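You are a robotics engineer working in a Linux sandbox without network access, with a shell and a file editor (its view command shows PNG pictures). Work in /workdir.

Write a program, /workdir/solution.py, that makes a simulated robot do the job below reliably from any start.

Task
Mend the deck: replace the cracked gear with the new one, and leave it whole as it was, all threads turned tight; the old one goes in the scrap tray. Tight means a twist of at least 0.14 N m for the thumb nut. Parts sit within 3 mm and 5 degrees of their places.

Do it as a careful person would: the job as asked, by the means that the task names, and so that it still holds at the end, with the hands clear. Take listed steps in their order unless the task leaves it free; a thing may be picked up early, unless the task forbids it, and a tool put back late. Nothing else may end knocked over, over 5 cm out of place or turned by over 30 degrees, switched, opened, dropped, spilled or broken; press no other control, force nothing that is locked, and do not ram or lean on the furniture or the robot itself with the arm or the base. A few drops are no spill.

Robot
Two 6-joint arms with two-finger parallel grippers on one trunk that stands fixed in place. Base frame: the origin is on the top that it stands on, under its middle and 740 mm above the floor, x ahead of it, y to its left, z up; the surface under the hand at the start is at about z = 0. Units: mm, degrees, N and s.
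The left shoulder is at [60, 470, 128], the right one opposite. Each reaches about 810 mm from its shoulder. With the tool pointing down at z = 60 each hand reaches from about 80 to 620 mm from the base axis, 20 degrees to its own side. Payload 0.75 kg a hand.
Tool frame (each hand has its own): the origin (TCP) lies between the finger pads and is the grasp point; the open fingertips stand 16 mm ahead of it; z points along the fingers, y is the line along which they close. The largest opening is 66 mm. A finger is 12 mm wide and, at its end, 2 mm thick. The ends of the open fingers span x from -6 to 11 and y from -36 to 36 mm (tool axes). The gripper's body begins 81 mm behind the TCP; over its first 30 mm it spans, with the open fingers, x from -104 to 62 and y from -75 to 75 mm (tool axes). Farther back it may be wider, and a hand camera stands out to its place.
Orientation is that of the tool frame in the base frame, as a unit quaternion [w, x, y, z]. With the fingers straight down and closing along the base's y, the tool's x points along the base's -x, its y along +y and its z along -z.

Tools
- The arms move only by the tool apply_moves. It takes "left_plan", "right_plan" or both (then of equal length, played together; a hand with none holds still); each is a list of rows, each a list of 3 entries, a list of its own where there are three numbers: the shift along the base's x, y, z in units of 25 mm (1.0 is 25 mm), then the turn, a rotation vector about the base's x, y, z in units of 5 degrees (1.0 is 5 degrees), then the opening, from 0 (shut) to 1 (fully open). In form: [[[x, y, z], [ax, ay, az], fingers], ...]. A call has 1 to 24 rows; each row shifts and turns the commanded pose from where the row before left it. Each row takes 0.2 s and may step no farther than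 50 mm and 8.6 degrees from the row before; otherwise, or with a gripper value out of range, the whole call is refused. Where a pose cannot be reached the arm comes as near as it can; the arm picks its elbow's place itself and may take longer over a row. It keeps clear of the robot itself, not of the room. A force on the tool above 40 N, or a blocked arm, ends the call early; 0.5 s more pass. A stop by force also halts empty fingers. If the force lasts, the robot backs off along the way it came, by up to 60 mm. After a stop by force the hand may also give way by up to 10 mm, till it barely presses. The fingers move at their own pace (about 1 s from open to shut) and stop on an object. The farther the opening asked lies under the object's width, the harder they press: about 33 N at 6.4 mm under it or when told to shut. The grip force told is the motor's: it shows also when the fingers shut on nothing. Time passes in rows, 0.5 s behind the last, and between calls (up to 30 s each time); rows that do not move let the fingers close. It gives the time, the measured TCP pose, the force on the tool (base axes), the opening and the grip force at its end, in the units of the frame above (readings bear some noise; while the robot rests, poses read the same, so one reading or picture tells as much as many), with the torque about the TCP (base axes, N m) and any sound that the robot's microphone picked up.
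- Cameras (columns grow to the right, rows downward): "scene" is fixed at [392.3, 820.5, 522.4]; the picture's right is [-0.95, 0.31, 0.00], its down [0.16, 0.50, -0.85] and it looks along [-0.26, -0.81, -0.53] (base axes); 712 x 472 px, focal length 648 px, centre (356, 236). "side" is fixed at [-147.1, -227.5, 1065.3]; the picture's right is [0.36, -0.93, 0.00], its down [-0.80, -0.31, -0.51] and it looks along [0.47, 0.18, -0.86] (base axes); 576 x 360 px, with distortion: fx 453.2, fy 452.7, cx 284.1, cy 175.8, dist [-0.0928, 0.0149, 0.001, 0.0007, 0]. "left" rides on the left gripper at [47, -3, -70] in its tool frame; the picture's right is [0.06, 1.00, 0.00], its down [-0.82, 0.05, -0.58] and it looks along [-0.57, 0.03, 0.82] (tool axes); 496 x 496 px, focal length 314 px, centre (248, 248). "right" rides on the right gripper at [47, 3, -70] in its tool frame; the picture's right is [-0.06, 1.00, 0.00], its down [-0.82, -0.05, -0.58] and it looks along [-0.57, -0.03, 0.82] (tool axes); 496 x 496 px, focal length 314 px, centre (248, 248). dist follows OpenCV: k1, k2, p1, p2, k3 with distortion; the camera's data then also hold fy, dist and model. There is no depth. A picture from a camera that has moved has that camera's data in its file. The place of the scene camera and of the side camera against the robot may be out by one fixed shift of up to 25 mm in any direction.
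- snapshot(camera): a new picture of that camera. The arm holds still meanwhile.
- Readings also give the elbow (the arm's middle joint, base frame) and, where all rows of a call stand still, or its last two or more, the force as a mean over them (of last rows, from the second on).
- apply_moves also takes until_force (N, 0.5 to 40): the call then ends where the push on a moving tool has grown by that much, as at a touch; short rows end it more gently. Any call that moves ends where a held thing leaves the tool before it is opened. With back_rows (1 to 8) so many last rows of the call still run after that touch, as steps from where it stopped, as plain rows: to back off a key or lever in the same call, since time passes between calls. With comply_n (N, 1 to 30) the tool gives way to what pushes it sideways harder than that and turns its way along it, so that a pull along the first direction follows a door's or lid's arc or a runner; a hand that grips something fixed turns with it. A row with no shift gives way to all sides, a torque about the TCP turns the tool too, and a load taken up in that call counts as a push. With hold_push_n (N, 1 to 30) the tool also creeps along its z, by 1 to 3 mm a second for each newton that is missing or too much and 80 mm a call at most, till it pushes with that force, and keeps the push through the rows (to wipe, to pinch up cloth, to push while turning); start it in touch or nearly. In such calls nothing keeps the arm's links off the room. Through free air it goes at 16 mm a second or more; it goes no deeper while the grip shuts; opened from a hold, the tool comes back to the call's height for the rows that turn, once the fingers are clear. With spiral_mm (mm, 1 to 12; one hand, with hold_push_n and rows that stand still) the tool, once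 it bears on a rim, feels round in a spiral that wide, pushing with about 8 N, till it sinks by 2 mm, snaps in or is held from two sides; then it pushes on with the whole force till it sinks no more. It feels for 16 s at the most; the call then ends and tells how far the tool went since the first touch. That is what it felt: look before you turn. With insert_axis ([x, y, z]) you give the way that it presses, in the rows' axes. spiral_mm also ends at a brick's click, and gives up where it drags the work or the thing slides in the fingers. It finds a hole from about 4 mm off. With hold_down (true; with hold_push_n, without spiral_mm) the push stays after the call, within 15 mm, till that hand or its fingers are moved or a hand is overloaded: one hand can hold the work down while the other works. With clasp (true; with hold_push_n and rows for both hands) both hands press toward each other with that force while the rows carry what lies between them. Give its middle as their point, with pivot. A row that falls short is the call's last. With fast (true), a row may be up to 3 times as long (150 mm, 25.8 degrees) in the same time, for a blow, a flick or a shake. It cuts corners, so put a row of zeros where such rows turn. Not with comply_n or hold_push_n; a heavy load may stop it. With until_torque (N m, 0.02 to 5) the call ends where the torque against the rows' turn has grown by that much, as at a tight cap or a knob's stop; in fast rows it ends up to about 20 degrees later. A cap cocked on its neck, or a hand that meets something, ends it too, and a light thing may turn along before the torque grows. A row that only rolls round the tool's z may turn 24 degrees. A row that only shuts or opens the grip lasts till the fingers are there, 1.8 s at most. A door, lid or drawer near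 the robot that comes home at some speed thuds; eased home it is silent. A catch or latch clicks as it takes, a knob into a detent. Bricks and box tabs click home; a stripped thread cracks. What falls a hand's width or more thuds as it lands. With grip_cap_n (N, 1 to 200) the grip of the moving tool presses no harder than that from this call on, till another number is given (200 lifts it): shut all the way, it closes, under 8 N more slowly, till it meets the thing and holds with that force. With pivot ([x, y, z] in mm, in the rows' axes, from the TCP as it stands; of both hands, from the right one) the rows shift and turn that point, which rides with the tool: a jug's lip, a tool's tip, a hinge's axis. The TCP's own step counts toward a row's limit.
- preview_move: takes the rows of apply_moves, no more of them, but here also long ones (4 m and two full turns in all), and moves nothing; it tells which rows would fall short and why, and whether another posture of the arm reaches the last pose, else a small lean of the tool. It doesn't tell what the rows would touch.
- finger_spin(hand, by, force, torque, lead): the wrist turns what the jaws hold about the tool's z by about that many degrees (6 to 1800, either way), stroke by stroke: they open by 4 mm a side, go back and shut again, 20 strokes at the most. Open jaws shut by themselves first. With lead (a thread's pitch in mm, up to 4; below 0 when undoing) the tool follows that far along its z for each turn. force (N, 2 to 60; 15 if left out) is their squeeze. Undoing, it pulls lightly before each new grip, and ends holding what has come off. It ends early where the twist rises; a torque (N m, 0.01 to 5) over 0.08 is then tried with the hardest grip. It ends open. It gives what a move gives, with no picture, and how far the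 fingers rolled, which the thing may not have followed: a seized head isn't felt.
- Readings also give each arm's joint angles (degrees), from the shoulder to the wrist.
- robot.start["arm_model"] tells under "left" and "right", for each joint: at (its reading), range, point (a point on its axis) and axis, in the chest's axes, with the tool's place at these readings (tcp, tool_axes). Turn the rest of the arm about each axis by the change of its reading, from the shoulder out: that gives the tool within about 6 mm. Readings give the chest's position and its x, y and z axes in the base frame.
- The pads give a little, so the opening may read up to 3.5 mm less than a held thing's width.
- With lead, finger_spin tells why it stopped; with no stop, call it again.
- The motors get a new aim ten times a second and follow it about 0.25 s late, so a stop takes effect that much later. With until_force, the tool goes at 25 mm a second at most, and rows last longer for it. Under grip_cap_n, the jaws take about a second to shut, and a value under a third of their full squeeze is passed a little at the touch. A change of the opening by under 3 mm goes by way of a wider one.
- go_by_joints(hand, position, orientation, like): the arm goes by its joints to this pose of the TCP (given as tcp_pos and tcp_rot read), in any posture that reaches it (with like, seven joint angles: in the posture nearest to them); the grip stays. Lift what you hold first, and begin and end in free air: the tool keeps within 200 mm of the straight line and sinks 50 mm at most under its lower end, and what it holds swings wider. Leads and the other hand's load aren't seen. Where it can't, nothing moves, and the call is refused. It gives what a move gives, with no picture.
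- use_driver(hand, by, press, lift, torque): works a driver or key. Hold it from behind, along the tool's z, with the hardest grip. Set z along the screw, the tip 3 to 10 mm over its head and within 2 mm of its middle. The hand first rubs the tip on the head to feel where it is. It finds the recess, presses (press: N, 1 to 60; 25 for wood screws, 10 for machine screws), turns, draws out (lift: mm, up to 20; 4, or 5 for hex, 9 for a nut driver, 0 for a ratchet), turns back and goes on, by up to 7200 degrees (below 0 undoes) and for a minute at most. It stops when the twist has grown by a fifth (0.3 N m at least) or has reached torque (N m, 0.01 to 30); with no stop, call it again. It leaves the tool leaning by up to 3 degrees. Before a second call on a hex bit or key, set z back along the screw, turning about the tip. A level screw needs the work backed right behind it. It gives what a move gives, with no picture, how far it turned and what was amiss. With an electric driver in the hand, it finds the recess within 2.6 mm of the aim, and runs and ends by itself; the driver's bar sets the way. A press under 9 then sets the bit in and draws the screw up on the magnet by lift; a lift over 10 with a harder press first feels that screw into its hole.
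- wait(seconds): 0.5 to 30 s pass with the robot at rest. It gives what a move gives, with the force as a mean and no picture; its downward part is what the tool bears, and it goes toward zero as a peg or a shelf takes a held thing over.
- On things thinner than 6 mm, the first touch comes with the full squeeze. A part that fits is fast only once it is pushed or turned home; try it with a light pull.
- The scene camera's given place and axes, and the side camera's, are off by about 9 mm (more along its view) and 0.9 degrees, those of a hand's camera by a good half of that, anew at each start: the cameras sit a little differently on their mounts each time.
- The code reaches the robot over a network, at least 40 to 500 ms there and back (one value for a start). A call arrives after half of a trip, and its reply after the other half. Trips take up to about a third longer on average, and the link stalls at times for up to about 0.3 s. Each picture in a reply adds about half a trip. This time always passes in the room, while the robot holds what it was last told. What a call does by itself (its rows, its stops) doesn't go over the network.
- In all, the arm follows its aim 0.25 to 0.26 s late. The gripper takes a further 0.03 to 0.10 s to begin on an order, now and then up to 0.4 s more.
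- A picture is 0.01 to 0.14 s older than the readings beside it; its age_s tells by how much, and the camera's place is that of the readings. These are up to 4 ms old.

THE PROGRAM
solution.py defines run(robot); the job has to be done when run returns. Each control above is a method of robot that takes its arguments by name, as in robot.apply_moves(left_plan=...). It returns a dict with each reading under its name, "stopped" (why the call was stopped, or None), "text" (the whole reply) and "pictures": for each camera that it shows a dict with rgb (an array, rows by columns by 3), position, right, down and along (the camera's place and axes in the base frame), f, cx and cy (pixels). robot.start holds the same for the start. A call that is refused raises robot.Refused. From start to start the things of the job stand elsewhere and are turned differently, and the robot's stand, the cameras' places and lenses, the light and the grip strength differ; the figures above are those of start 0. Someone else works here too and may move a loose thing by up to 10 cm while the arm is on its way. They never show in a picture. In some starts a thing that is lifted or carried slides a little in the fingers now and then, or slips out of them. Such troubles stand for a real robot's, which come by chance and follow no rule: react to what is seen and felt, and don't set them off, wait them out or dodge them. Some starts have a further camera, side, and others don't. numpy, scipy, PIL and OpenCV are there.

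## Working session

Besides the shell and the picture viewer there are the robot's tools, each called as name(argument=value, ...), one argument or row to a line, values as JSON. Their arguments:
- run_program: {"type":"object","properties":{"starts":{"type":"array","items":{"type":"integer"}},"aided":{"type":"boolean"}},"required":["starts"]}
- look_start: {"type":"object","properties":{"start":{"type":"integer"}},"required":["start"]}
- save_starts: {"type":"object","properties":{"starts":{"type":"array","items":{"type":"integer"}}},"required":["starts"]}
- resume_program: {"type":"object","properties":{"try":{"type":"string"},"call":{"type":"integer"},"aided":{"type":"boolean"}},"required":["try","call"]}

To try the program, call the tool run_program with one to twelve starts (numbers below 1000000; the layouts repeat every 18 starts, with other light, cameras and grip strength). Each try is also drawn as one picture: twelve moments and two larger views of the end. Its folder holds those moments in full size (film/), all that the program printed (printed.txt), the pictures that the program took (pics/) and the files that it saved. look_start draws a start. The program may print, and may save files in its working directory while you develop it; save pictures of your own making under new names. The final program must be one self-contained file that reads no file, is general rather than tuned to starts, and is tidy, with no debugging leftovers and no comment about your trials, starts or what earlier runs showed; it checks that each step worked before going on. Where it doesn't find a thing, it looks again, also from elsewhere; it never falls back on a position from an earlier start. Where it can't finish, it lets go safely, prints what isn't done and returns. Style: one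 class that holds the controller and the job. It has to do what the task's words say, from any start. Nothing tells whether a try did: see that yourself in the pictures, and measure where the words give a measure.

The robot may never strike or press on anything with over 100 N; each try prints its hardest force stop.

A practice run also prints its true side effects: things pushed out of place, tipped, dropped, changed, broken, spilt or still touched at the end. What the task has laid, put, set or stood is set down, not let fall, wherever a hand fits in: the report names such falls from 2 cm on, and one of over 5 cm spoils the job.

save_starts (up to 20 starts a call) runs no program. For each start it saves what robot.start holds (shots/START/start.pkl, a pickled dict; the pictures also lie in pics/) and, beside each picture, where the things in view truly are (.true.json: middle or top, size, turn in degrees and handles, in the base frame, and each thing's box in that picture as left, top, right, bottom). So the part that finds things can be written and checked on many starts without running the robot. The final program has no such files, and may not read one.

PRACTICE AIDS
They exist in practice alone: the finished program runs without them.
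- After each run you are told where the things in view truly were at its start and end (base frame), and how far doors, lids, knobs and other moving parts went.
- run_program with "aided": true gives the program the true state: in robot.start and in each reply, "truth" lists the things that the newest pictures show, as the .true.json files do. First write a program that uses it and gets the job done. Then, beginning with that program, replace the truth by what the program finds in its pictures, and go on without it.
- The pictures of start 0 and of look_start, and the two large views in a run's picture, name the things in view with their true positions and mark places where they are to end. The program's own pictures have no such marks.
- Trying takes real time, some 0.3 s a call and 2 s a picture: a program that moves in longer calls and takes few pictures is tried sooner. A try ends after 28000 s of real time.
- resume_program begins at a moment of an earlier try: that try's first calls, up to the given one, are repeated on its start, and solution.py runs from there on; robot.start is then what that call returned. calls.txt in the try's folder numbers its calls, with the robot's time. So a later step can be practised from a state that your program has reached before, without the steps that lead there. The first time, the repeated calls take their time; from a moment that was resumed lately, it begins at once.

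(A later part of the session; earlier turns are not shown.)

```bash
cd /workdir && sed -n 1,330p p6_job.py
```

```text
    # ------------------------------------------------------------ finding things

    def survey(self, places=WIDE_SURVEY):
        """Pictures of the bench from above."""
        views, self.opening = [], FULL_OPENING
        for radius, bearing in places:
            self.travel(hand_pose(self.shoulder + radius * unit(bearing), bearing), SURVEY_Z)
            views.append(self.look())
        return views

    def look_at(self, point, yaw, height=200, slant=18):
        """A picture from this height that shows a point clear of the fingers, seen at a slant from the tool's axis."""
        goal = hand_pose([*point[:2], height], yaw)
        for _ in range(6):
            tool = self.within_reach(goal)
            eye, ray = (tool @ self.mount)[:3, 3], tool[:3, :3] @ rot([0, -slant, 0])[:, 2]
            goal[:2, 3] += 0.6 * (point - eye - ray * (point[2] - eye[2]) / ray[2])[:2]
        self.travel(goal, height)
        return self.look()

    def best_sighting(self, views, part):
        found = [found for found in (self.seek_part(view, part) for view in views) if found]
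        return max(found, key=lambda found: found.match).pose if found else None

    def prepare(self):
        """Clear the right arm away, find the things and calibrate the left arm on the deck."""
        self.use("right")
        if self.tool[1, 3] > -300:
            self.move(hand_pose([270, -440, 300], 0), 40)
        self.use("left")
        views = self.survey(SURVEY)
        self.mount, quality = max((self.measure_mount(view) for view in views[:3]), key=lambda found: found[1])
        if quality < 0.75:
            raise RuntimeError("the camera doesn't show the fingers")
        mount = self.mount
        for view in views:
            self.place_view(view)
        self.learn_mat(views)
        sightings = [(view, found) for view, found in ((view, self.seek_deck(view)) for view in views[1:]) if found]
        if not sightings:
            raise RuntimeError("the deck wasn't found")
        sightings = [max(sightings, key=lambda sighting: sighting[1].count)]
        self.calibrate(sightings, mount)
        for height, turn, lean in ((170, 0, 0), (130, 60, 0), (130, -60, 0), (135, 0, -15), (135, 0, 15)):
            yaw = self.bearing(self.deck) + turn
            self.move(hand_pose(self.deck[:3, 3] + [0, 0, height] - 25 * unit(yaw), yaw, lean * unit(yaw + 90)), 45)
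            view = self.look()
            found = self.fit_deck(view, 12)
            if found.quality < 0.7:
                found = self.seek_deck(view)
            if found:
                sightings.append((view, found))
                error = self.calibrate(sightings, mount)
        if len(sightings) < 4 or error > 2:
            raise RuntimeError("the deck wasn't seen well enough")
        self.deck_home = self.deck[:3, 3]
        for view in views:
            self.place_view(view)
            self.clear |= self.map_bench(view)[1]
        for part in (self.new_gear, self.tray):
            part.pose = self.best_sighting(views, part)

    def confirm(self, part):
        """Bring the hand over a loose thing and see whether it stands at its last place, or on the mat nearby."""
        for _ in range(3):
            last = part.pose
            if part is self.tray:
                self.carry(hand_pose(last[:3, 3], self.bearing(last)))
            else:
                self.opening = part.width + 18
                self.travel(self.best_hold(part).tool)
            view = self.look()
            found = self.seek_part(view, part, last, 150)
            found = found.pose if found else self.locate(view, part, last)
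            if found is None:
                break
            moved_by = norm(found[:2, 3] - last[:2, 3])
            part.pose = level(found, last[2, 3] if moved_by < 5 else None)
            self.note_bench(view, part.pose)
            if moved_by < 20:
                return True
        part.pose, part.leads = None, [last[:3, 3]]
        return False

    def hunt(self, part, place, reach):
        """Look at a place from four sides and search the pictures for a part in any posture; the best fit."""
        views, self.opening, bearing = [], FULL_OPENING, self.bearing(shift(*place))
        for turn in np.array([-135, -45, 45, 135]) * (1 if self.q[5] < 0 else -1):
            view = self.look_at(np.r_[place[:2], 15], bearing + turn)
            deck = self.fit_deck(view, 3)
            if deck.quality > 0.6 and deck.count > 60:
                view.camera = self.deck @ inv(deck.pose) @ view.camera
            views.append(view)
        found = max((self.judge(views, part, guess) for guess in self.rough_poses(views, part, place, reach)), key=lambda found: found.merit)
        return changed(found, view=views[0])

    def likely_places(self, part):
        """Where to hunt for a part: where it was lost, at the deck, wherever the bench shows its like, and in the tray."""
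        yield from part.leads
        yield apply(self.deck, [0, 14, 0])
        spots = sorted((spot for view in self.survey() for spot in self.spots(view, part)[:3]), key=lambda spot: -spot[0])
        yield from (T[:3, 3] for _, T in spots[:10] if 90 < self.radius(T) < 720)
        if self.tray.pose is not None:
            yield self.tray.pose[:3, 3]

    def search(self, part):
        """Find a part that has fallen or has been moved."""
        best, searched = None, []
        for place in self.likely_places(part):
            if any(norm((place - other)[:2]) < 40 for other in searched):
                continue
            searched.append(place)
            found = self.hunt(part, place, 90)
            if found.merit > 0.25 and (found.merit < 0.6 or norm((found.pose[:3, 3] - place)[:2]) > 55):
                found = self.hunt(part, found.pose[:3, 3], 24)
            if best is None or found.merit > best.merit:
                best = found
            if best.merit > 0.45:
                break
        if best.merit < 0.3:
            raise RuntimeError(f"the {part.name} wasn't found")
        part.pose = best.pose
        self.note_bench(best.view, part.pose)

    def find(self, part):
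        if part.pose is None or not self.confirm(part):
            self.search(part)

    def see_deck(self):
        """Look at the deck, and at what the hand holds, from where the hand is; the deck's pose as seen from here."""
        view = self.look()
        if self.held and not self.see_held(view):
            raise RuntimeError(f"the {self.held.name} isn't seen in the fingers")
        deck = self.track_deck(view)
        if deck is None:
            raise RuntimeError("the deck was lost from sight")
        return deck

    def find_deck(self):
        """Look at the deck from high up; if it has been moved, search for it."""
        self.travel(hand_pose(self.deck[:3, 3], self.bearing(self.deck)), 170)
        view = self.look()
        if self.track_deck(view) is None:
            views = [view] + self.survey()
            sightings = [(view, found) for view, found in ((view, self.seek_deck(view)) for view in views) if found]
            if not sightings:
                raise RuntimeError("the deck wasn't found")
            view, found = max(sightings, key=lambda sighting: sighting[1].count)
            self.place_deck(found.pose)
            self.clear = np.any([self.map_bench(view)[1] for view in views], axis=0)

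    def on_seat(self, part):
        """Look whether a part sits in its place on the deck; a nut may be anywhere along its stud."""
        self.travel(hand_pose((self.deck @ part.seat)[:3, 3], self.view_yaw(self.deck @ part.seat)))
        view = self.look()
        deck = self.track_deck(view)
        if deck is None:
            raise RuntimeError("the deck was lost from sight")
        found = self.locate(view, part, deck @ part.seat, (1, 1, 0.5, 0.3, 0.3, 3), 0.47 if part.fitted else 0.57)
        off = np.full(6, np.inf) if found is None else gap(deck @ part.seat, found)
        if part.shape is NUT and 2.5 < abs(off[2]) < 7:
            z = np.clip(part.seat[2, 3] + off[2], NUT_Z, LOOSE_NUT_Z)
            part.seat[2, 3], off[2] = z, off[2] + part.seat[2, 3] - z
        part.fitted = bool(norm(off[:3]) < 2.5 and norm(off[3:]) < 3)
        if part.fitted:
            part.pose, part.leads = None, []
        return part.fitted

    # ------------------------------------------------------------ choosing places and holds

    def heights(self, part):
        """A guess at the height of what isn't bare mat, but for the deck, the tray and this part: what is wide may be tall."""
        taken = ~self.clear
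        for T, solid in (self.deck, DECK[1]), (self.tray.pose, TRAY[0]), (part.pose, part.shape[0]):
            if T is not None:
                taken &= outside(solid, yaw_of(T), MAP - T[:2, 3]) > 16
        wide = cv2.morphologyEx(taken.astype(np.uint8), cv2.MORPH_OPEN, cv2.getStructuringElement(cv2.MORPH_ELLIPSE, (17, 17)))
        return np.maximum(26.0 * (clearance(~taken) < 10), 20 * wide + 5 * clearance(wide))

    def easiest(self, part, options):
        """Of some poses of the hand, each with a cost, the cheapest one within reach when what the hand would meet is added."""
        things, heights, lift = self.things_but(part), self.heights(part), np.eye(4)
        if part.pose is not None:
            lift = shift(z=np.clip(depth_in(things, apply(part.pose, surface_of(part.shape))).max(), 0, 3))
            things.append((lift @ part.pose, part.shape))
        best, reachable = None, {}
        for option in sorted(options, key=lambda option: option.cost):
            if best and option.cost >= best.cost:
                break
            own = hand_points(option.width)
            points, body = apply(lift @ option.tool, own), own[:, 2] < -60
            cells = np.clip(np.round((points[:, :2] - MAP[0, 0]) / CELL).astype(int), 0, np.array(heights.shape) - 1)
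            under = np.maximum(heights[tuple(cells.T)] - np.maximum(points[:, 2], 0), 0)
            overlap = depth_in(things, points) + np.minimum(0.5 + 0.08 * (TIP_AHEAD - own[:, 2]), 8)
            option.cost += 20 * max(0, overlap.max()) + 5 * np.minimum(under, 20).mean() + under[body].max() / 3
            if best is None or option.cost < best.cost:
                posture = tuple(np.round(option.tool[:3, :3].ravel() * 3))
                if posture not in reachable:
                    reachable[posture] = (self.radius(option.tool) > 200 and option.tool[2, 2] < -0.96) or self.can_reach(option.tool)
                best = option if reachable[posture] else best
        if best is None:
            raise RuntimeError(f"the hand doesn't reach the place of the {part.name}")
        return best

    def turn_cost(self, tool, yaw):
        """The cost of a hand's pose for turning away from the best yaw, or past the wrist's stop."""
        own = yaw_and_lean(tool)[0]
        return abs(wrap(own - yaw)) / 30 + 1000 * (abs(wrap(own - self.bearing(tool))) > WRIST_TURN)

    def righting(self, part, in_hand):
        """The hand's lean, in its own axes, that brings a part nearest to upright, and the tilt that is left then."""
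        up = in_hand[:3, 2] * (1 if part.round or in_hand[2, 2] < 0 else -1)
        lean, tilt = turn_between(up, -UP[:3]), np.degrees(np.arccos(np.clip(-up[2], -1, 1)))
        lean /= max(1, abs(lean[0]) / LEANS[0], lean[1] / LEANS[1], -lean[1] / LEANS[2])
        return lean, tilt - norm(lean)

    def best_hold(self, part):
        """How to grip a part where it lies: deep, clear of other things, and so that it can be set down upright."""
        lying = turned_to(part.pose, np.cross(UP[:3], part.pose[:3, 2])) if part.round else part.pose
        yaw = self.view_yaw(lying) if lying[2, 3] > PLATE_Z - 5 else self.bearing(lying)
        options = []
        for (k, (middle, width, depth)), turn in product(enumerate(part.holds), range(0, 360, 15 if part.round else 180)):
            frame = lying @ middle @ standing([0, 0, 0], turn)
            line = frame[:3, 1]
            if abs(line[2]) > 0.55:
                continue
            ahead = np.cross(line, -UP[:3]) / norm(line[:2])
            down = np.c_[ahead, line, np.cross(ahead, line)]
            aligned = np.degrees(np.arctan2(-lying[:3, 2] @ ahead, -lying[:3, 2] @ down[:, 2]))
            for lean in (np.clip(aligned, -30, 30), -30, -15, 0, 15, 30):
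                tool = self.within_reach(pose(down @ rot([0, lean, 0]), (frame @ shift(z=part.grip_z - middle[2, 3]))[:3, 3]))
                tool[:3, 3] = frame[:3, 3]
                righting, tilt = self.righting(part, inv(tool) @ lying)
                cost = 4 * k + abs(lean) / 10 + self.turn_cost(tool, yaw) + (0 if part is self.old_gear else norm(righting) / 8 + tilt)
                for less, aside in product((0, 1, 2.5, 4, 5.5), (0, -2, 2.5)):
                    options.append(SimpleNamespace(tool=tool @ shift(-PAD_X - aside, 0, depth - less - TIP_AHEAD), width=width,
                                                   cost=cost + 2 * less + abs(aside) / 2))
        return self.easiest(part, options)

    def resting(self, tool, place):
        """The hand's pose, shifted so that the held part is centred on a place and reaches down to it."""
        for _ in range(3):
            tool = self.within_reach(tool)
            middle = tool @ self.in_hand @ middle_of(self.held.shape)
            tool = shift(*place[:3, 3] - [*middle[:2, 3], self.lowest(tool)]) @ tool
        return tool

    def best_laying(self, place, yaw):
        """The hand's pose that sets the held part down at a place, as nearly upright as the things around allow."""
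        (righting, tilt), options = self.righting(self.held, self.in_hand), []
        if self.held is self.old_gear and tilt > 20:
            righting = np.zeros(3)
        for turn, part_way in product(range(-180, 180, 15), (1, 0.8, 0)):
            tool = self.resting(hand_pose(place[:3, 3], yaw + turn) @ pose(rot(part_way * righting)), place)
            cost = self.turn_cost(tool, yaw) + (1 - part_way) * norm(righting) * (0.2 if self.held is self.old_gear else 2)
            options.append(SimpleNamespace(tool=tool, width=self.width, cost=cost))
        return self.easiest(self.held, options).tool

    def free_place(self, part):
        """A bare place on the mat near the deck, with room for the hand."""
        radius = norm(MAP - self.shoulder[:2], axis=2)
        room = np.minimum(clearance(self.clear) - (0 if part.round else 35), 52)
        merit = (room + np.minimum(clearance(self.heights(part) <= 26), 110) / 3 - norm(MAP - self.deck[:2, 3], axis=2) / 25
                 - np.maximum(np.abs(radius - 350) - 130, 0))
        cell = np.unravel_index(merit.argmax(), merit.shape)
        if room[cell] < 32:
            raise RuntimeError(f"there is no room to lay the {part.name} down")
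        return shift(*MAP[cell])

    def view_yaw(self, place):
        """The hand's yaw over the deck from which its camera sees the most of it."""
        bearing = self.bearing(place)
        return bearing + np.clip(wrap(yaw_of(self.deck) + 90 - bearing), -WRIST_TURN + 20, WRIST_TURN - 20)

    def hand_on_deck(self, part, deck):
        """The hand's pose for gripping a part on its seat."""
        place = deck @ part.seat
        yaw = self.view_yaw(place) if part.round else self.bearing(place) + wrap(2 * (yaw_of(deck) - self.bearing(place))) / 2
        return hand_pose(apply(place, [0, 0, part.grip_z]), yaw) @ shift(-PAD_X)

    def hand_with_part(self, place):
        """The hand's pose that brings the held part's foot to a place on the deck."""
        if self.held.round:
            return standing(place[:3, 3], self.view_yaw(place)) @ inv(self.in_hand)
        goal = place @ inv(self.in_hand)
        if abs(wrap(yaw_and_lean(goal)[0] - self.bearing(place))) > WRIST_TURN - 20:
            goal = place @ standing([0, 0, 0], 180) @ inv(self.in_hand)
        return goal

    # ------------------------------------------------------------ handling

    @property
    def foot_z(self):
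        return (self.tool @ self.in_hand)[2, 3]

    def grip(self, part, place, goal, width):
        """From just above, sink to the goal, round a part that lies at this place, and shut the fingers on it."""
        for _ in range(4):
            rest = self.tool[2, 3] - goal[2, 3]
            if self.push > 5:   # the fingertips are down already, so the part lies higher than it seemed
                place = along_sight(place, self.tool @ self.mount, rest + 0.7)
            if rest < 1 or self.push > 5:
                break
            self.step([-min(rest, 3) / 2 * UP] * 2 + [STILL])
        self.set_fingers(0)
        if not self.grips(width):
            raise RuntimeError(f"the fingers missed the {part.name}")
        self.held, self.width = part, width
        self.in_hand = inv(self.tool) @ (turned_to(place, self.tool[:3, 1]) if part.round else place)
        self.in_hand[1, 3] -= (self.in_hand @ middle_of(part.shape))[1, 3]

    def release(self):
        self.held = None
        if self.push > 8:
            self.ease()
        self.set_fingers(self.width + 10)

    def pick_up(self, part):
        """Take up a loose part as it lies."""
        self.find(part)
        hold = self.best_hold(part)
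        goal, place = hold.tool, part.pose
        part.pose, part.leads, self.opening = None, [place[:3, 3]], hold.width + 14
        self.travel(goal @ shift(z=-40))
        for distance in (40, 8):
            self.move(goal @ shift(z=-distance))
            found = self.locate(self.look(), part, place)
            if found is None and tilt_of(place) < 15 and distance > 20:
                raise RuntimeError(f"the {part.name} was lost from sight")
            if found is not None:
```

```bash
cd /workdir && sed -n 331,645p p6_job.py; cat explib.py exp13.py exp16.py
```

```text
                goal, place = found @ inv(place) @ goal, found
        self.settle(shift(z=4) @ goal, 1.0, 1.5, 1.5)
        self.grip(part, place, goal, hold.width)
        self.move(shift(z=15) @ self.tool, 5)

    def fetch(self, part):
        """Take up a loose part so that it hangs upright in the fingers, turning it and laying it down as often as that needs."""
        for _ in range(ATTEMPTS):
            self.pick_up(part)
            if self.width == part.width and tilt_of(FLIP @ self.in_hand) < 12 and abs(self.in_hand[0, 3]) < 10:
                return
            self.lay_down()
        raise RuntimeError(f"the {part.name} couldn't be stood up")

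    def grip_on_deck(self, part):
        """Grip a part on its seat."""
        self.opening = part.width + 11
        self.travel(self.hand_on_deck(part, self.deck))
        self.move(shift(z=max(8, 62 - part.seat[2, 3])) @ self.hand_on_deck(part, self.see_deck()))
        deck = self.see_deck()
        goal = self.hand_on_deck(part, deck)
        self.move(shift(z=5) @ goal, 8)
        self.settle(shift(z=3) @ goal, 0.7, 1.5)
        self.grip(part, deck @ part.seat, goal, part.width)

    def take_out(self, part):
        """Draw a part straight up off its pin. False if it is held fast."""
        self.grip_on_deck(part)
        part.fitted, start = False, self.tool
        for _ in range(12):
            if self.foot_z > part.entry + 3:
                return True
            if self.push < -8:
                break
            rise = self.tool[2, 3] - start[2, 3]
            self.move(shift(z=rise + (4 if rise < 2 else 9)) @ start, 3)
        self.move(start, 4)
        self.release()
        part.fitted = True
        return False

    def set_down(self, goal, place):
        """From above, lower the held part to a place till it is borne there, let go and draw the fingers back."""
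        part, goal = self.held, self.resting(goal, place)
        self.move(shift(z=14) @ goal, 12)
        self.move(shift(z=2) @ goal, 4)
        for _ in range(6):
            if self.push < 4:
                self.step([-UP, -UP, STILL])
        lying = self.tool @ self.in_hand
        part.leads = [(lying @ middle_of(part.shape))[:3, 3]]
        if tilt_of(lying) < 35:
            part.pose = standing([*part.leads[0][:2], self.lowest(self.tool)], yaw_of(lying))
        self.clear &= outside(part.shape[0], yaw_of(lying), MAP - part.leads[0][:2]) > 4
        self.release()
        self.move(self.tool @ shift(z=-20), 10)

    def lay_down(self):
        """Put the held part on a bare place of the mat."""
        part = self.held
        for _ in range(4):
            place = self.free_place(part)
            goal = self.best_laying(place, self.bearing(place))
            self.carry(goal)
            view = self.look()
            self.see_held(view)
            self.note_bench(view, place)
            if self.clear[outside(part.shape[0], yaw_of(goal @ self.in_hand), MAP - place[:2, 3]) < 20].all():
                break
        self.set_down(goal, place)

    def rest_on_plate(self):
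        """Put the held nut on the deck's plate beside its stud, or on the mat if something lies there."""
        nut, rest = self.held, shift(np.sign(self.held.seat[0, 3]) * NUT_REST[0], *NUT_REST[1:])
        if depth_in(self.things_but(nut), apply(self.deck @ rest, surface_of(NUT))).max() > 1:
            return self.lay_down()
        goal = self.best_laying(self.deck @ rest, self.view_yaw(self.deck @ rest))
        self.carry(goal)
        self.set_down(goal, self.see_deck() @ rest)

    def insert(self):
        """Put the held part on its pin and let it down to its seat."""
        part = self.held
        mouth = shift(part.seat[0, 3], 0, part.entry)
        self.carry(self.hand_with_part(self.deck @ mouth))
        for _ in range(3):
            self.move(shift(z=8) @ self.hand_with_part(self.see_deck() @ mouth), 12)
            deck = self.see_deck()
            if norm(yaw_and_lean(self.hand_with_part(deck @ mouth))[1]) > 20:
                break
            self.settle(shift(z=2.5) @ self.hand_with_part(deck @ mouth), 0.4, 1.0, 3 if part.round else 0.5)
            rim = (deck @ mouth)[2, 3]
            press = self.lean_on(-(5 if part.shape is NUT else 8) * UP[:3])
            self.step([(rim - 0.3 - self.foot_z) / 3 * UP] * 3 + [press / 5] * 5 + [STILL] * 2)
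            if self.foot_z < rim - min(3, (part.entry - part.seat[2, 3]) / 2):
                return self.push_home(deck @ part.seat, press)
            self.step([-press / 2] * 2)
            self.move(shift(z=8) @ self.tool, 3)
        raise RuntimeError(f"the {part.name} doesn't go on its pin")

    def push_home(self, seat, press):
        """Take back the press that led the held part onto its pin, lower the part the rest of the way and let go."""
        steps = [(press[2] * UP - press) / 2] * 2 if self.foot_z > seat[2, 3] + 2 else [-press / 2]
        self.step(steps + [STILL])
        for _ in range(8):
            rest = self.foot_z - seat[2, 3]
            if rest < 1 or self.push > 9:
                break
            self.step([-min(rest + 1, 9) / 3 * UP] * 3 + [STILL])
        self.held.fitted = True
        self.release()

    # ------------------------------------------------------------ the thumb nuts

    def over_nut(self, nut, turn):
        """Bring the open fingers round a nut, their tips halfway between its top and the bridge; gives that pose."""
        def hand(deck):
            place = apply(deck, [nut.seat[0, 3], 0, (NUT_Z + nut.seat[2, 3] + 11) / 2 + TIP_AHEAD])
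            return hand_pose(place, self.bearing(deck @ nut.seat) + turn)

        self.opening = nut.width + 10
        if norm(gap(self.tool, hand(self.deck))) > 8:
            self.travel(hand(self.deck))
            self.move(shift(z=4) @ hand(self.see_deck()), 10)
        goal = hand(self.see_deck())
        self.settle(goal, 1.2, 1.8, 4)
        return goal

    def stroke(self, nut, angle, correction, **limits):
        """Shut the fingers, turn the nut, open and turn back. Gives the twist at the turn's end, or the limit that ended it."""
        start = self.q[5]
        reached = self.play(self.rows(correction) + self.finger_rows(0) + self.roll_rows(angle) + self.rows(STILL) * 2, **limits)
        turned, twist = (self.q[5] - start, limits["until_torque"]) if reached else (angle, self.twist)
        gripped = self.grips(nut.width)
        self.roll_back(turned, nut.width + 10)
        if not gripped:
            raise RuntimeError("the fingers missed the thumb nut")
        nut.seat[2, 3] = np.clip(nut.seat[2, 3] + turned / 360 * PITCH, NUT_Z, LOOSE_NUT_Z)
        return twist

    def strokes(self, nut, angle, count, **limits):
        """Turn a nut stroke by stroke, anticlockwise for a positive angle; yields the twist of each."""
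        goal = self.over_nut(nut, -np.sign(angle) * STROKE / 2)
        for k in range(count):
            miss = gap(self.tool, goal)
            if k % 4 == 3 or norm(miss[:2]) > 2.5 or abs(miss[2]) > 3:
                goal = self.over_nut(nut, -np.sign(angle) * STROKE / 2)
            yield self.stroke(nut, angle, np.r_[0.7 * gap(self.tool, goal)[:3], 0, 0, 0], **limits)

    def undo(self, nut):
        """Spin a nut till it comes off its stud, and lift it."""
        count = int(np.ceil((LOOSE_NUT_Z - nut.seat[2, 3]) / PITCH * 360 / STROKE))
        for _ in range(4):
            if count:
                list(self.strokes(nut, STROKE, count))
            if self.take_out(nut):
                return
            count = 3
        raise RuntimeError("a thumb nut doesn't come off")

    def tighten(self, nut):
        """Screw a nut down till it is snug, then twist it till the fingers slip on it at more than the twist asked."""
        if not any(twist >= SNUG for twist in self.strokes(nut, -STROKE, 14, until_torque=SNUG)):
            self.on_seat(nut)
            self.undo(nut)
            raise RuntimeError("a thumb nut doesn't run down its stud")
        nut.seat[2, 3] = NUT_Z
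        # These strokes have no limit of torque: at such a stop the wrist springs back, and that loosens the nut.
        hard = (twist for twist in self.strokes(nut, -35, 8) if twist > 1.15 * TIGHT)
        if len(list(islice(hard, 2))) < 2:
            raise RuntimeError("a thumb nut isn't tight enough")
        if not self.on_seat(nut) or nut.seat[2, 3] > NUT_Z:
            raise RuntimeError("a thumb nut doesn't sit on the bridge")

    # ------------------------------------------------------------ the steps of the job

    def make_room(self):
        """If the hand can't work well on the deck, draw it by its bridge a little way over bare mat."""
        def unease(way):
            radii = [self.radius(shift(*way) @ self.deck @ shift(x)) - spare for x, spare in ((-STUD_X, 0), (0, 12), (STUD_X, 0))]
            return 3 * max(0, WORK_RADII[0] - min(radii)) + max(0, max(radii) - WORK_RADII[1]) + norm(way) / 3

        def under(way, margin):
            return outside(DECK[1], yaw_of(self.deck), MAP - self.deck[:2, 3] - way) < margin

        taken = ~self.clear & ~under(0, 20)
        ways = square_grid(LONGEST_SLIDE, 3.0).reshape(-1, 2)
        ends = (self.deck[:3, 3] - self.deck_home - CREEP * unit(self.bearing(self.deck)))[:2] + ways
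        ways = ways[np.maximum(norm(ways, axis=1), norm(ends, axis=1)) <= LONGEST_SLIDE]
        way = next((way for way in sorted(ways, key=unease) if not (taken & under(way, 12)).any()), STILL[:2])
        if norm(way) < 7:
            return
        self.grip_on_deck(self.bridge)
        self.held = None
        start, ahead = self.tool, np.r_[way, 0] / norm(way)
        self.step([self.lean_on(7 * ahead + 9 * UP[:3]) / 3] * 3 + [STILL])
        for _ in range(12):
            rest = way - gap(start, self.tool)[:2]
            if rest @ ahead[:2] < 3:
                break
            self.step([self.lean_on((9 + self.push) * UP[:3])])
            self.move(shift(*rest * min(1, 8 / norm(rest))) @ self.tool, 3)
        self.ease()
        self.set_fingers(self.bridge.width + 11)
        self.deck = level(self.tool @ inv(start) @ self.deck, 0)
        self.travel(self.tool)
        self.see_deck()
        self.clear &= ~under(0, 4)

    def is_on(self, part):
        """Whether a part is on its seat; after a trouble, look."""
        return self.on_seat(part) if self.troubled else part.fitted

    def take(self, part):
        """Take a part off the deck, or from where it has fallen. True if it came from its seat."""
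        if not self.is_on(part):
            self.pick_up(part)
            return False
        if part.shape is NUT:
            self.undo(part)
        elif not self.take_out(part):
            raise RuntimeError(f"the {part.name} doesn't come off")
        return True

    def remove(self, part):
        """Take a part off the deck and put it by."""
        if self.take(part) and part.shape is NUT:
            self.rest_on_plate()
        else:
            self.lay_down()

    def scrap(self):
        """Lay the cracked gear in the tray, and look that it lies there."""
        gear, tray = self.old_gear, self.tray
        if tray.pose is None:
            tray.pose = self.best_sighting(self.survey(), tray)
        if tray.pose is None:
            raise RuntimeError("the scrap tray wasn't found")
        self.take(gear)
        if not self.confirm(tray):
            raise RuntimeError("the scrap tray isn't where it was")
        self.see_held(self.look())
        floor = tray.pose @ shift(z=TRAY_FLOOR)
        goal = self.best_laying(floor, self.bearing(floor))
        self.carry(goal)
        self.set_down(goal, floor)
        self.travel(hand_pose(floor[:3, 3], self.bearing(floor)))
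        image, seen = from_above(self.look(), MAP_X, MAP_Y, TRAY_FLOOR + GEAR[0].z1)
        within = seen & (outside(TRAY[0], yaw_of(floor), MAP - floor[:2, 3]) < -4)
        if (within & self.has_tint(image, gear.tint)).sum() * CELL ** 2 < GEAR[0].size ** 2:
            raise RuntimeError("the cracked gear doesn't lie in the tray")

    def install(self, part):
        """Put a part on the deck and look that it sits there; a nut is then turned tight."""
        if not self.is_on(part):
            self.fetch(part)
            self.insert()
            if not self.on_seat(part):
                raise RuntimeError(f"the {part.name} doesn't sit in its place")
        if part.shape is NUT:
            self.tighten(part)

    def get_clear(self):
        """Raise the hand out of what it is at, and empty it."""
        if not self.held:
            self.set_fingers(self.read("gripper_width") + 10)
        self.move(shift(z=15) @ self.tool, 5)
        if self.held:
            self.lay_down()

    def attempt(self, step, *arguments):
        """Do a step; after a trouble, get clear, see where the deck is and try again. False if it can't be done."""
        for k in range(ATTEMPTS):
            self.troubled = k > 0
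            try:
                if self.troubled:
                    self.get_clear()
                    if self.deck is not None:
                        self.find_deck()
                step(*arguments)
                return True
            except (RuntimeError, self.robot.Refused) as trouble:
                print(f"Trouble: {trouble}.")
        return False

    def withdraw(self):
        """Leave the hand empty and high over the bench."""
        for _ in range(3):
            try:
                self.get_clear()
                return self.travel(self.tool, 200)
            except (RuntimeError, self.robot.Refused) as trouble:
                print(f"Trouble: {trouble}.")

    def run(self):
        first, second = self.nuts
        steps = [("finding the things", self.prepare), ("making room", self.make_room),
                 ("taking the first nut off", self.remove, first), ("taking the second nut off", self.remove, second),
                 ("taking the bridge off", self.remove, self.bridge), ("scrapping the cracked gear", self.scrap),
                 ("fitting the new gear", self.install, self.new_gear), ("fitting the bridge", self.install, self.bridge),
                 ("screwing the first nut on", self.install, first), ("screwing the second nut on", self.install, second)]
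        undone = []
        for k, (name, step, *arguments) in enumerate(steps):
            if self.attempt(step, *arguments):
                continue
            undone.append(name)
            if step != self.scrap or self.old_gear.fitted or self.held:
                undone += [name for name, *_ in steps[k + 1:]]
                break
        self.withdraw()
        print(f"Not done: {', '.join(undone)}." if undone else "The deck is mended.")


def run(robot):
    DeckRepair(robot).run()


import sys,time,pickle,glob,functools,traceback; sys.path.insert(0,'/workdir')
from devlib import Logged
LOG=open('trace.txt','w')
def log(*a): print(*a,file=LOG,flush=True)
def save(j,name):
    j.reading=j.robot.wait(seconds=0.5)
    n=j.robot.count+getattr(j,'base_calls',0)
    pickle.dump({**{k:v for k,v in vars(j).items() if k!='robot'},'base_calls':n},open(f'state_{name}.pkl','wb')); log('== checkpoint',name,'call',n,'t %.0f'%j.reading['time'])
def restore(robot,run):
    now=robot.wait(seconds=0.5)
    for f in sorted(glob.glob(f'/workdir/runs/{run}*/state_*.pkl')):
        d=pickle.load(open(f,'rb')); r=d['reading']
        if 0<now['time']-r['time']<3.0 and norm(np.subtract(r['left_tcp_pos'],now['left_tcp_pos']))<3: break
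    else: raise SystemExit('no state')
    j=DeckRepair(robot); new={p.name:p for p in j.parts}; vars(j).update(d); log('restored',f)
    for p in j.parts:
        for k,v in vars(new[p.name]).items():
            if k in ('shape','tint','grip_z','width','holds','tilts') or k not in vars(p): setattr(p,k,v)
    return j
def rep(j,tag,goal=None):
    r=j.reading; log(tag,'t%.0f'%r['time'],'tool',j.tool[:3,3],'' if goal is None else gap(goal,j.tool),'F',r['left_wrist_force'],r['left_wrist_torque'],'w',r['left_gripper_width'],r['left_grasp_force'],r['stopped'] or '')
def tr(j,*names):
    log('   truth',[(t['name'],t.get('centre'),t['yaw'],t['tilt']) for t in j.robot.last_truth if t['name'] in names])
def six(T): return np.r_[T[:3,3],rotvec(T)]
def _s(x):
    if isinstance(x,np.ndarray): return str(six(x) if x.shape==(4,4) and x[2,2]>-.3 else np.r_[x[:3,3],yaw_and_lean(x)[0]] if x.shape==(4,4) else x)
    if isinstance(x,SimpleNamespace): return getattr(x,'name',None) or ('q%.2f n%d'%(x.quality,x.count) if hasattr(x,'quality') else 'ns')
    if isinstance(x,(list,tuple)): return '[%d]'%len(x)
    return '%.2f'%x if isinstance(x,float) else str(x)
def _wrap(name,extra=None):
    f=getattr(DeckRepair,name)
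    @functools.wraps(f)
    def g(j,*a,**k):
        c=j.robot.count
        try: r=f(j,*a,**k)
        except RuntimeError as e: log('%4d t%.0f'%(j.robot.count+getattr(j,'base_calls',0),j.reading['time']),name,'RAISED',e); raise
        log('%4d t%.0f'%(j.robot.count+getattr(j,'base_calls',0),j.reading['time']),name,*map(_s,a),'->',_s(r),'' if extra is None else extra(j,a,r,j.robot.count-c)); return r
    setattr(DeckRepair,name,g)
_st=lambda j:'F%s Tz%s w%s'%(j.reading[j.side+'_wrist_force'],j.reading[j.side+'_wrist_torque'][2],j.reading[j.side+'_gripper_width'])
_wrap('settle',lambda j,a,r,n:'n%d miss %s'%(n,gap(j.tool,a[0])))
_wrap('follow',lambda j,a,r,n:'to %s miss %s %s'%(_s(a[0][-1]),gap(j.tool,a[0][-1]),_st(j)))
_wrap('fit_deck',lambda j,a,r,n:gap(j.deck@shift(z=60),r.pose@shift(z=60)))
_wrap('see_held',lambda j,a,r,n:six(FLIP@j.in_hand))
_wrap('stroke',lambda j,a,r,n:str(j.tool[:3,3])+_st(j))
_wrap('spots',lambda j,a,r,n:['%.2f'%x[0] for x in r[:3]])
_wrap('step',lambda j,a,r,n:str(j.tool[:3,3])+(' foot %.2f '%j.foot_z if j.held else ' ')+_st(j))
_wrap('on_seat',lambda j,a,r,n:[(t['name'],t['centre'],t['yaw'],t['tilt']) for t in j.robot.last_truth if a[0].name.split()[-1] in t['name']])
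_wrap('set_fingers',lambda j,a,r,n:str(j.tool[:3,3])+_st(j)+' g%s'%j.reading['left_grasp_force'])
for _n in ('locate','seek_part','seek_deck','calibrate','free_place','can_reach','take_out','insert','pick_up','find_deck','release','confirm','set_down','carry'): _wrap(_n)
_truth=lambda j,p:[(t['name'],t.get('centre'),t['yaw'],t['tilt']) for t in j.robot.last_truth if t['name']=={'bridge':'gear bridge','new gear':'gear'}.get(p.name,p.name)]
_wrap('hunt',lambda j,a,r,n:'merit %.2f at %s tilt %.0f %s'%(r.merit,(r.pose@shift(z=max(x.z1 for x in a[0].shape)/2))[:3,3],tilt_of(r.pose),_truth(j,a[0])))
_wrap('easiest',lambda j,a,r,n:'cost %.1f w %.1f at %s yaw %.0f lean %s'%(r.cost,r.width,r.tool[:3,3],yaw_and_lean(r.tool)[0],rotvec(inv(hand_pose([0,0,0],yaw_and_lean(r.tool)[0]))@r.tool)))
_wrap('grip',lambda j,a,r,n:'%s %s'%(six(FLIP@j.in_hand),_st(j)))
_call=DeckRepair.call
def call(j,control,**k):
    _call(j,control,**k); r=j.reading
    x=[l for l in r['text'].split('\n') if not l.startswith(('stops so far','right','chest','left_','time','left joints','truth'))]
    if r['stopped'] or x: log('   !!',r['stopped'],x)
    return r
DeckRepair.call=call

_attempt=DeckRepair.attempt
def attempt(j,step,*a):
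    if not _attempt(j,step,*a): save(j,'fail'); return False
    j.done=getattr(j,'done',0)+1; save(j,'s%02d'%j.done); return True
DeckRepair.attempt=attempt
_recover=DeckRepair.get_clear
def get_clear(j):
    j.troubles=getattr(j,'troubles',0)+1; save(j,'t%02d'%j.troubles); _recover(j)
DeckRepair.get_clear=get_clear
def run(robot):
    DeckRepair(Logged(robot)).run()
def run(robot):
    j=DeckRepair(Logged(robot)); rng=np.random.default_rng(int(abs(sum(robot.start['left_tcp_pos'])*10+robot.start['pictures']['left']['rgb'].sum()%1000)))
    todo=set(map(tuple,rng.permutation([(0,0),(1,1),(2,0),(3,1),(4,1),(0,1),(2,1)])[:3])); log('forced',todo); _carry=DeckRepair.carry
    def carry(j,goal):
        key=([p is j.held for p in j.parts].index(True),int(getattr(j,'done',0)>=5))
        if key in todo:
            todo.remove(key); way=norm(goal[:2,3]-j.tool[:2,3]); h=STUD_TOP+4+min(way/6,24)+max(T[2,3]-j.lowest(T) for T in (j.tool,goal))
            P=j.way_over(goal,h,h,np.clip(way/5,8,25)); st=j.steps_along(P)[0]; k=int(rng.integers(max(1,len(st)//3),len(st)+1)) 
            rows=[r for s in st[:k-1] for r in j.rows(s)]; j.opening=j.width+8; rows+=[r for s in st[k-1:k+1] for r in j.rows(s)]+j.rows(STILL)*2
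            log('FORCED DROP',j.held.name); j.slack=np.zeros(6); j.play(rows)
        _carry(j,goal)
    DeckRepair.carry=carry; j.run()
```

```bash
cd /workdir && cat ev.sh tl.sh pic.py; cat runs/031_start47/printed.txt | cut -c1-200; ./ev.sh 031_start47 190 400 190 | head -90
```

```text
#!/bin/bash
# ev.sh RUN from to [width]: the main events of a recovery
./tl.sh $1 $2 $3 400 | grep "hunt\|easiest\| grip \|RAISED\|FORCED\|set_down\|confirm\|see_held\|locate" | grep -v "\[6\]" | awk '/RAISED/{if(r==$1)next; r=$1} {print}' | sed "s/ t[0-9]* / /; s/thumb nut/nut/g; s/cracked gear/crk/g; s/Tz[^ ]* //; s/-> ns //; s/ ns / /; s/('nut', //g; s/\.0,/,/g; s/\.0\]/]/g" | python3 -c "
import sys,re
for l in sys.stdin: print(re.sub(r'(-?\d+\.\d)\d',r'\1',l.rstrip())[:${4:-150}])"
#!/bin/bash
# tl.sh RUN fromcall tocall [width]: trace by call numbers
awk -v A=$2 -v B=$3 '{l[NR]=$0;n[NR]=$1} END{on=0; for(i=1;i<=NR;i++){ if(n[i]~/^[0-9]+$/) on=(n[i]+0>=A&&n[i]+0<=B); if(on&&(l[i]!~/ step \[/||l[i+1]!~/ follow /)) print l[i]}}' runs/$1/trace.txt | sed 's/-> None //; s/  */ /g' | cut -c1-${4:-170}
# pic.py RUN scale cols call... : montage of the snapshots taken at these calls (trace numbering), optional crop via env CROP=x0,y0,x1,y1
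import sys,os,glob,cv2,numpy as np
run=sys.argv[1]; sc=float(sys.argv[2]); cols=int(sys.argv[3])
snaps=[int(l.split()[0]) for l in open(f'runs/{run}/calls.txt') if 'snapshot' in l]
files=sorted(f for f in glob.glob(f'runs/{run}/pics/*_left.png') if not f.endswith('/000_left.png'))
ims=[]
for c in map(int,sys.argv[4:]):
    im=cv2.imread(files[snaps.index(c)-(len(snaps)-len(files))])
    if os.environ.get('CROP'): x0,y0,x1,y1=map(int,os.environ['CROP'].split(',')); im=im[y0:y1,x0:x1]
    im=cv2.resize(im,None,fx=sc,fy=sc,interpolation=cv2.INTER_CUBIC); cv2.putText(im,str(c),(4,14),0,.5,(0,255,255),1); ims.append(im)
while len(ims)%cols: ims.append(0*ims[0])
cv2.imwrite('/tmp/m.png',np.vstack([np.hstack(ims[k:k+cols]) for k in range(0,len(ims),cols)])); print(len(snaps),len(files))
Trouble: the bridge slipped out of the fingers.
Trouble: the cracked gear slipped out of the fingers.
Trouble: the cracked gear doesn't lie in the tray.
Trouble: the fingers missed the cracked gear.
Trouble: the cracked gear doesn't lie in the tray.
Trouble: the cracked gear doesn't lie in the tray.
Trouble: the thumb nut slipped out of the fingers.
Trouble: the fingers missed the thumb nut.
Trouble: the arm was stopped (stopped in row 9 (left hand): the arm was blocked (arm near the robot's body)).
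Trouble: the fingers missed the thumb nut.
Trouble: the arm was stopped (stopped in row 8 (left hand): the arm was blocked (arm near the robot's body)).
Trouble: the thumb nut wasn't found.
Not done: screwing the first nut on, screwing the second nut on.
 197 grip crk [259.6 148.5 33.1 -0.0 -0.0 -48.9] [261.1 149.8 54.6 41.0] 13.7 [ -2.3 0. -21.7 0.0 0.0 -0. ] F[0.4, -0.8, 6] w13.6
FORCED DROP crk
 202 confirm RAISED the crk slipped out of the fingers
 217 hunt crk [334.5 -50.6 115.6] 90 -> q0.5 n143 merit 0.5 at [332.0 -49.4 6.8] tilt 0 [('crk', [325, -51, 8], -124, 0)]
 225 hunt crk [332.0 -49.4 -1.1] 24 -> q0.5 n147 merit 0.5 at [332.2 -49.4 6.7] tilt 0 [('crk', [325, -51, 8], -124, 0)]
 225 easiest crk [4320] cost 0.1 w 13.7 at [333. -51.2 20.2] yaw -67 lean [-0. -0. -0.]
 228 locate crk [332.2 -49.4 -1.2 0. -0. 1.4] -> [332.2 -49.7 -1.6 0.0 0.0 -0.6]
 230 locate crk [332.2 -49.7 -1.6 0.0 0.0 -0.6] -> [332.2 -49.9 -1.7 0.0 0.0 -0.8]
 235 grip crk [332.2 -49.9 -1.7 0.0 0.0 -0.8] [332.9 -51.7 19.7 -69. ] 13.7 [ -2.3 0.0 -20.9 0.1 0.2 -0. ] F[-0.9, 2.3, 0.4] w13.6
 238 locate scrap tray [ 360.1 -127.5 0.8 0.0 -0.0 45.4] -> [ 360.1 -128.1 -0.4 0.0 -0.0 45.3]
 238 confirm scrap tray -> True
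 239 see_held -> True [ -2.5 0.1 -21.5 0.1 -0.3 -0.0]
 240 easiest crk [72] cost 0.0 w 13.7 at [ 357.9 -123.8 33.5] yaw -63 lean [ 0.1 -22.5 0. ]
 248 set_down [ 357.9 -123.8 33.5 -63.3] [ 360.1 -128.1 4.8 0. 0. 45.3]
 258 easiest crk [4320] cost 3.8 w 13.7 at [ 360.5 -129.3 25.5] yaw -64 lean [ -0.0 -23.8 -0. ]
 260 locate crk [ 360.8 -130.0 2.2 0. 0. -63.5]
 260 confirm crk -> False
 268 hunt crk [ 360.8 -130.0 2.2] 90 -> q0.6 n174 merit 0.5 at [ 357.5 -126.1 11.1 ] tilt 0 [('crk', [351, -128, 12], -117, 0)]
 276 hunt crk [ 357.5 -126.1 3.1 ] 24 -> q0.6 n169 merit 0.5 at [ 357.8 -126.0 11.1] tilt 0 [('crk', [351, -128, 12], -117, 0)]
 277 easiest crk [4320] cost 5.1 w 13.7 at [ 356.4 -123.0 26.8] yaw -59 lean [ 1.7 -22.3 -0. ]
 280 locate crk [ 357.8 -126.0 3.1 -0. -0. 0.3] -> [ 358.1 -126.4 2.7 0.0 0.0 -0.1]
 282 locate crk [ 358.1 -126.4 2.7 0.0 0.0 -0.1]
 287 grip RAISED the fingers missed the crk
 302 hunt crk [ 357.8 -126.0 3.1] 90 -> q0.6 n177 merit 0.6 at [ 366.2 -140.2 11.4] tilt 0 [('crk', [359, -142, 12], -99, 0)]
 303 easiest crk [4320] cost 6.3 w 13.7 at [ 365.3 -138.1 27.9] yaw -61 lean [ 0.9 -27.3 0. ]
 306 locate crk [ 366.2 -140.2 3.4 -0. 0. 0.1] -> [ 366.9 -140.2 2.8 0.0 0.0 0.2]
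 308 locate crk [ 366.9 -140.2 2.8 0.0 0.0 0.2] -> [ 367.4 -140.8 3.1 0.0 0.0 0.4]
 312 grip crk [ 367.4 -140.8 3.1 0.0 0.0 0.4] [ 366.5 -138.8 27.7 -61.0] 13.7 [ -9.5 0.0 -21.9 1.0 27.3 -0.2] F[-0.3, -0.1, 3.3] w13.6
 315 locate scrap tray [ 360.1 -128.1 0.8 0. 0. 45.3] -> [ 360.2 -128.7 -0.3 0.0 -0.0 45.0]
 315 confirm scrap tray -> True
 316 see_held -> True [ -9.7 0.2 -22.0 1.0 28.1 -0.2]
 317 easiest crk [72] cost 0.0 w 13.7 at [ 359.6 -126.9 28.8] yaw -63 lean [ 1.0 -28.1 0. ]
 324 set_down [ 359.6 -126.9 28.8 -63.3] [ 360.2 -128.7 4.8 0. 0. 45.0]
 334 easiest crk [4320] cost 4.0 w 13.7 at [ 361.4 -127.1 26.7] yaw -64 lean [ -0.1 -23.4 0. ]
 336 locate crk [ 361.7 -127.7 3.4 0. 0. -63.6 ]
 336 confirm crk -> False
 344 hunt crk [ 361.7 -127.7 3.4] 90 -> q0.6 n167 merit 0.5 at [ 356.7 -120.5 10.5] tilt 0 [('crk', [349, -122, 12], -100, 0)]
 352 hunt crk [ 356.7 -120.5 2.5] 24 -> q0.6 n163 merit 0.4 at [ 356.7 -120.8 10.0] tilt 0 [('crk', [349, -122, 12], -100, 0)]
 353 easiest crk [4320] cost 3.3 w 13.7 at [ 356.8 -120.7 25.3] yaw -63 lean [ 0.2 -20.8 0. ]
 356 locate crk [ 356.7 -120.8 2.0 -0. 0. -0.0] -> [ 357.1 -121.0 2.3 0.0 0.0 -0.5]
 358 locate crk [ 357.1 -121.0 2.3 0.0 0.0 -0.5] -> [ 358.0 -122.8 2.6 0.0 0.0 -0.8]
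 368 grip crk [ 358.0 -122.8 2.6 0.0 0.0 -0.8] [ 358.1 -122.7 25.9 -63.3] 13.7 [-11.4 0. -21.3 0.1 22.9 -0.0] F[2.2, -3.3, 5.3] w13.6
 371 locate scrap tray [ 360.2 -128.7 0.8 0. 0. 45.0] -> [ 359.5 -127.7 0.2 0. -0. 44.0]
 371 confirm scrap tray -> True
 372 see_held -> True [-11.4 0.0 -21.0 0.0 23.4 0.0]
 373 easiest crk [72] cost 0.0 w 13.7 at [ 360.3 -129.5 28.8] yaw -63 lean [ 0. -23.8 0. ]
 381 set_down [ 360.3 -129.5 28.8 -63.3] [ 359.5 -127.7 4.8 0. 0. 44.0]
 391 easiest crk [4320] cost 3.5 w 13.7 at [ 359.4 -129.7 26.3] yaw -63 lean [ -0.0 -23.8 0. ]
 393 locate crk [ 359.7 -130.4 3.0 0. 0. -63.5 ]
 393 confirm crk -> False
```

```bash
cd /workdir && grep snapshot runs/031_start47/calls.txt | awk '$1>=236 && $1<=262 {print $1}' | tr '\n' ' '; ./tl.sh 031_start47 248 252 160; python3 pic.py 031_start47 1 3 238 250 326
```

```text
238 239 250 255 257 260 262  248 t540 follow [2] to [ 355.12 -118.72 49.56 -63.53] miss [ 1.4 -2.44 16.09 -1.02 -0.52 0.08] F[3.6, -7.3, -0.6] Tz0.01 w23.6
 248 t540 set_down [ 357.95 -123.81 33.52 -63.38] [ 360.19 -128.16 4.81 0. 0. 45.31] 
 249 t543 follow [8] to [ 360.19 -128.16 112. -63.35] miss [-2.05 -0.29 -6.23 0.27 0.34 0.11] F[0.3, -1.7, 1.9] Tz-0.04 w23.6
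== checkpoint t03 call 251 t 545
 252 t546 set_fingers 33.60 [ 363.21 -127.45 115.92]F[1.9, -3.0, 1.5] Tz-0.03 w33.6 g0.0
219 219
```

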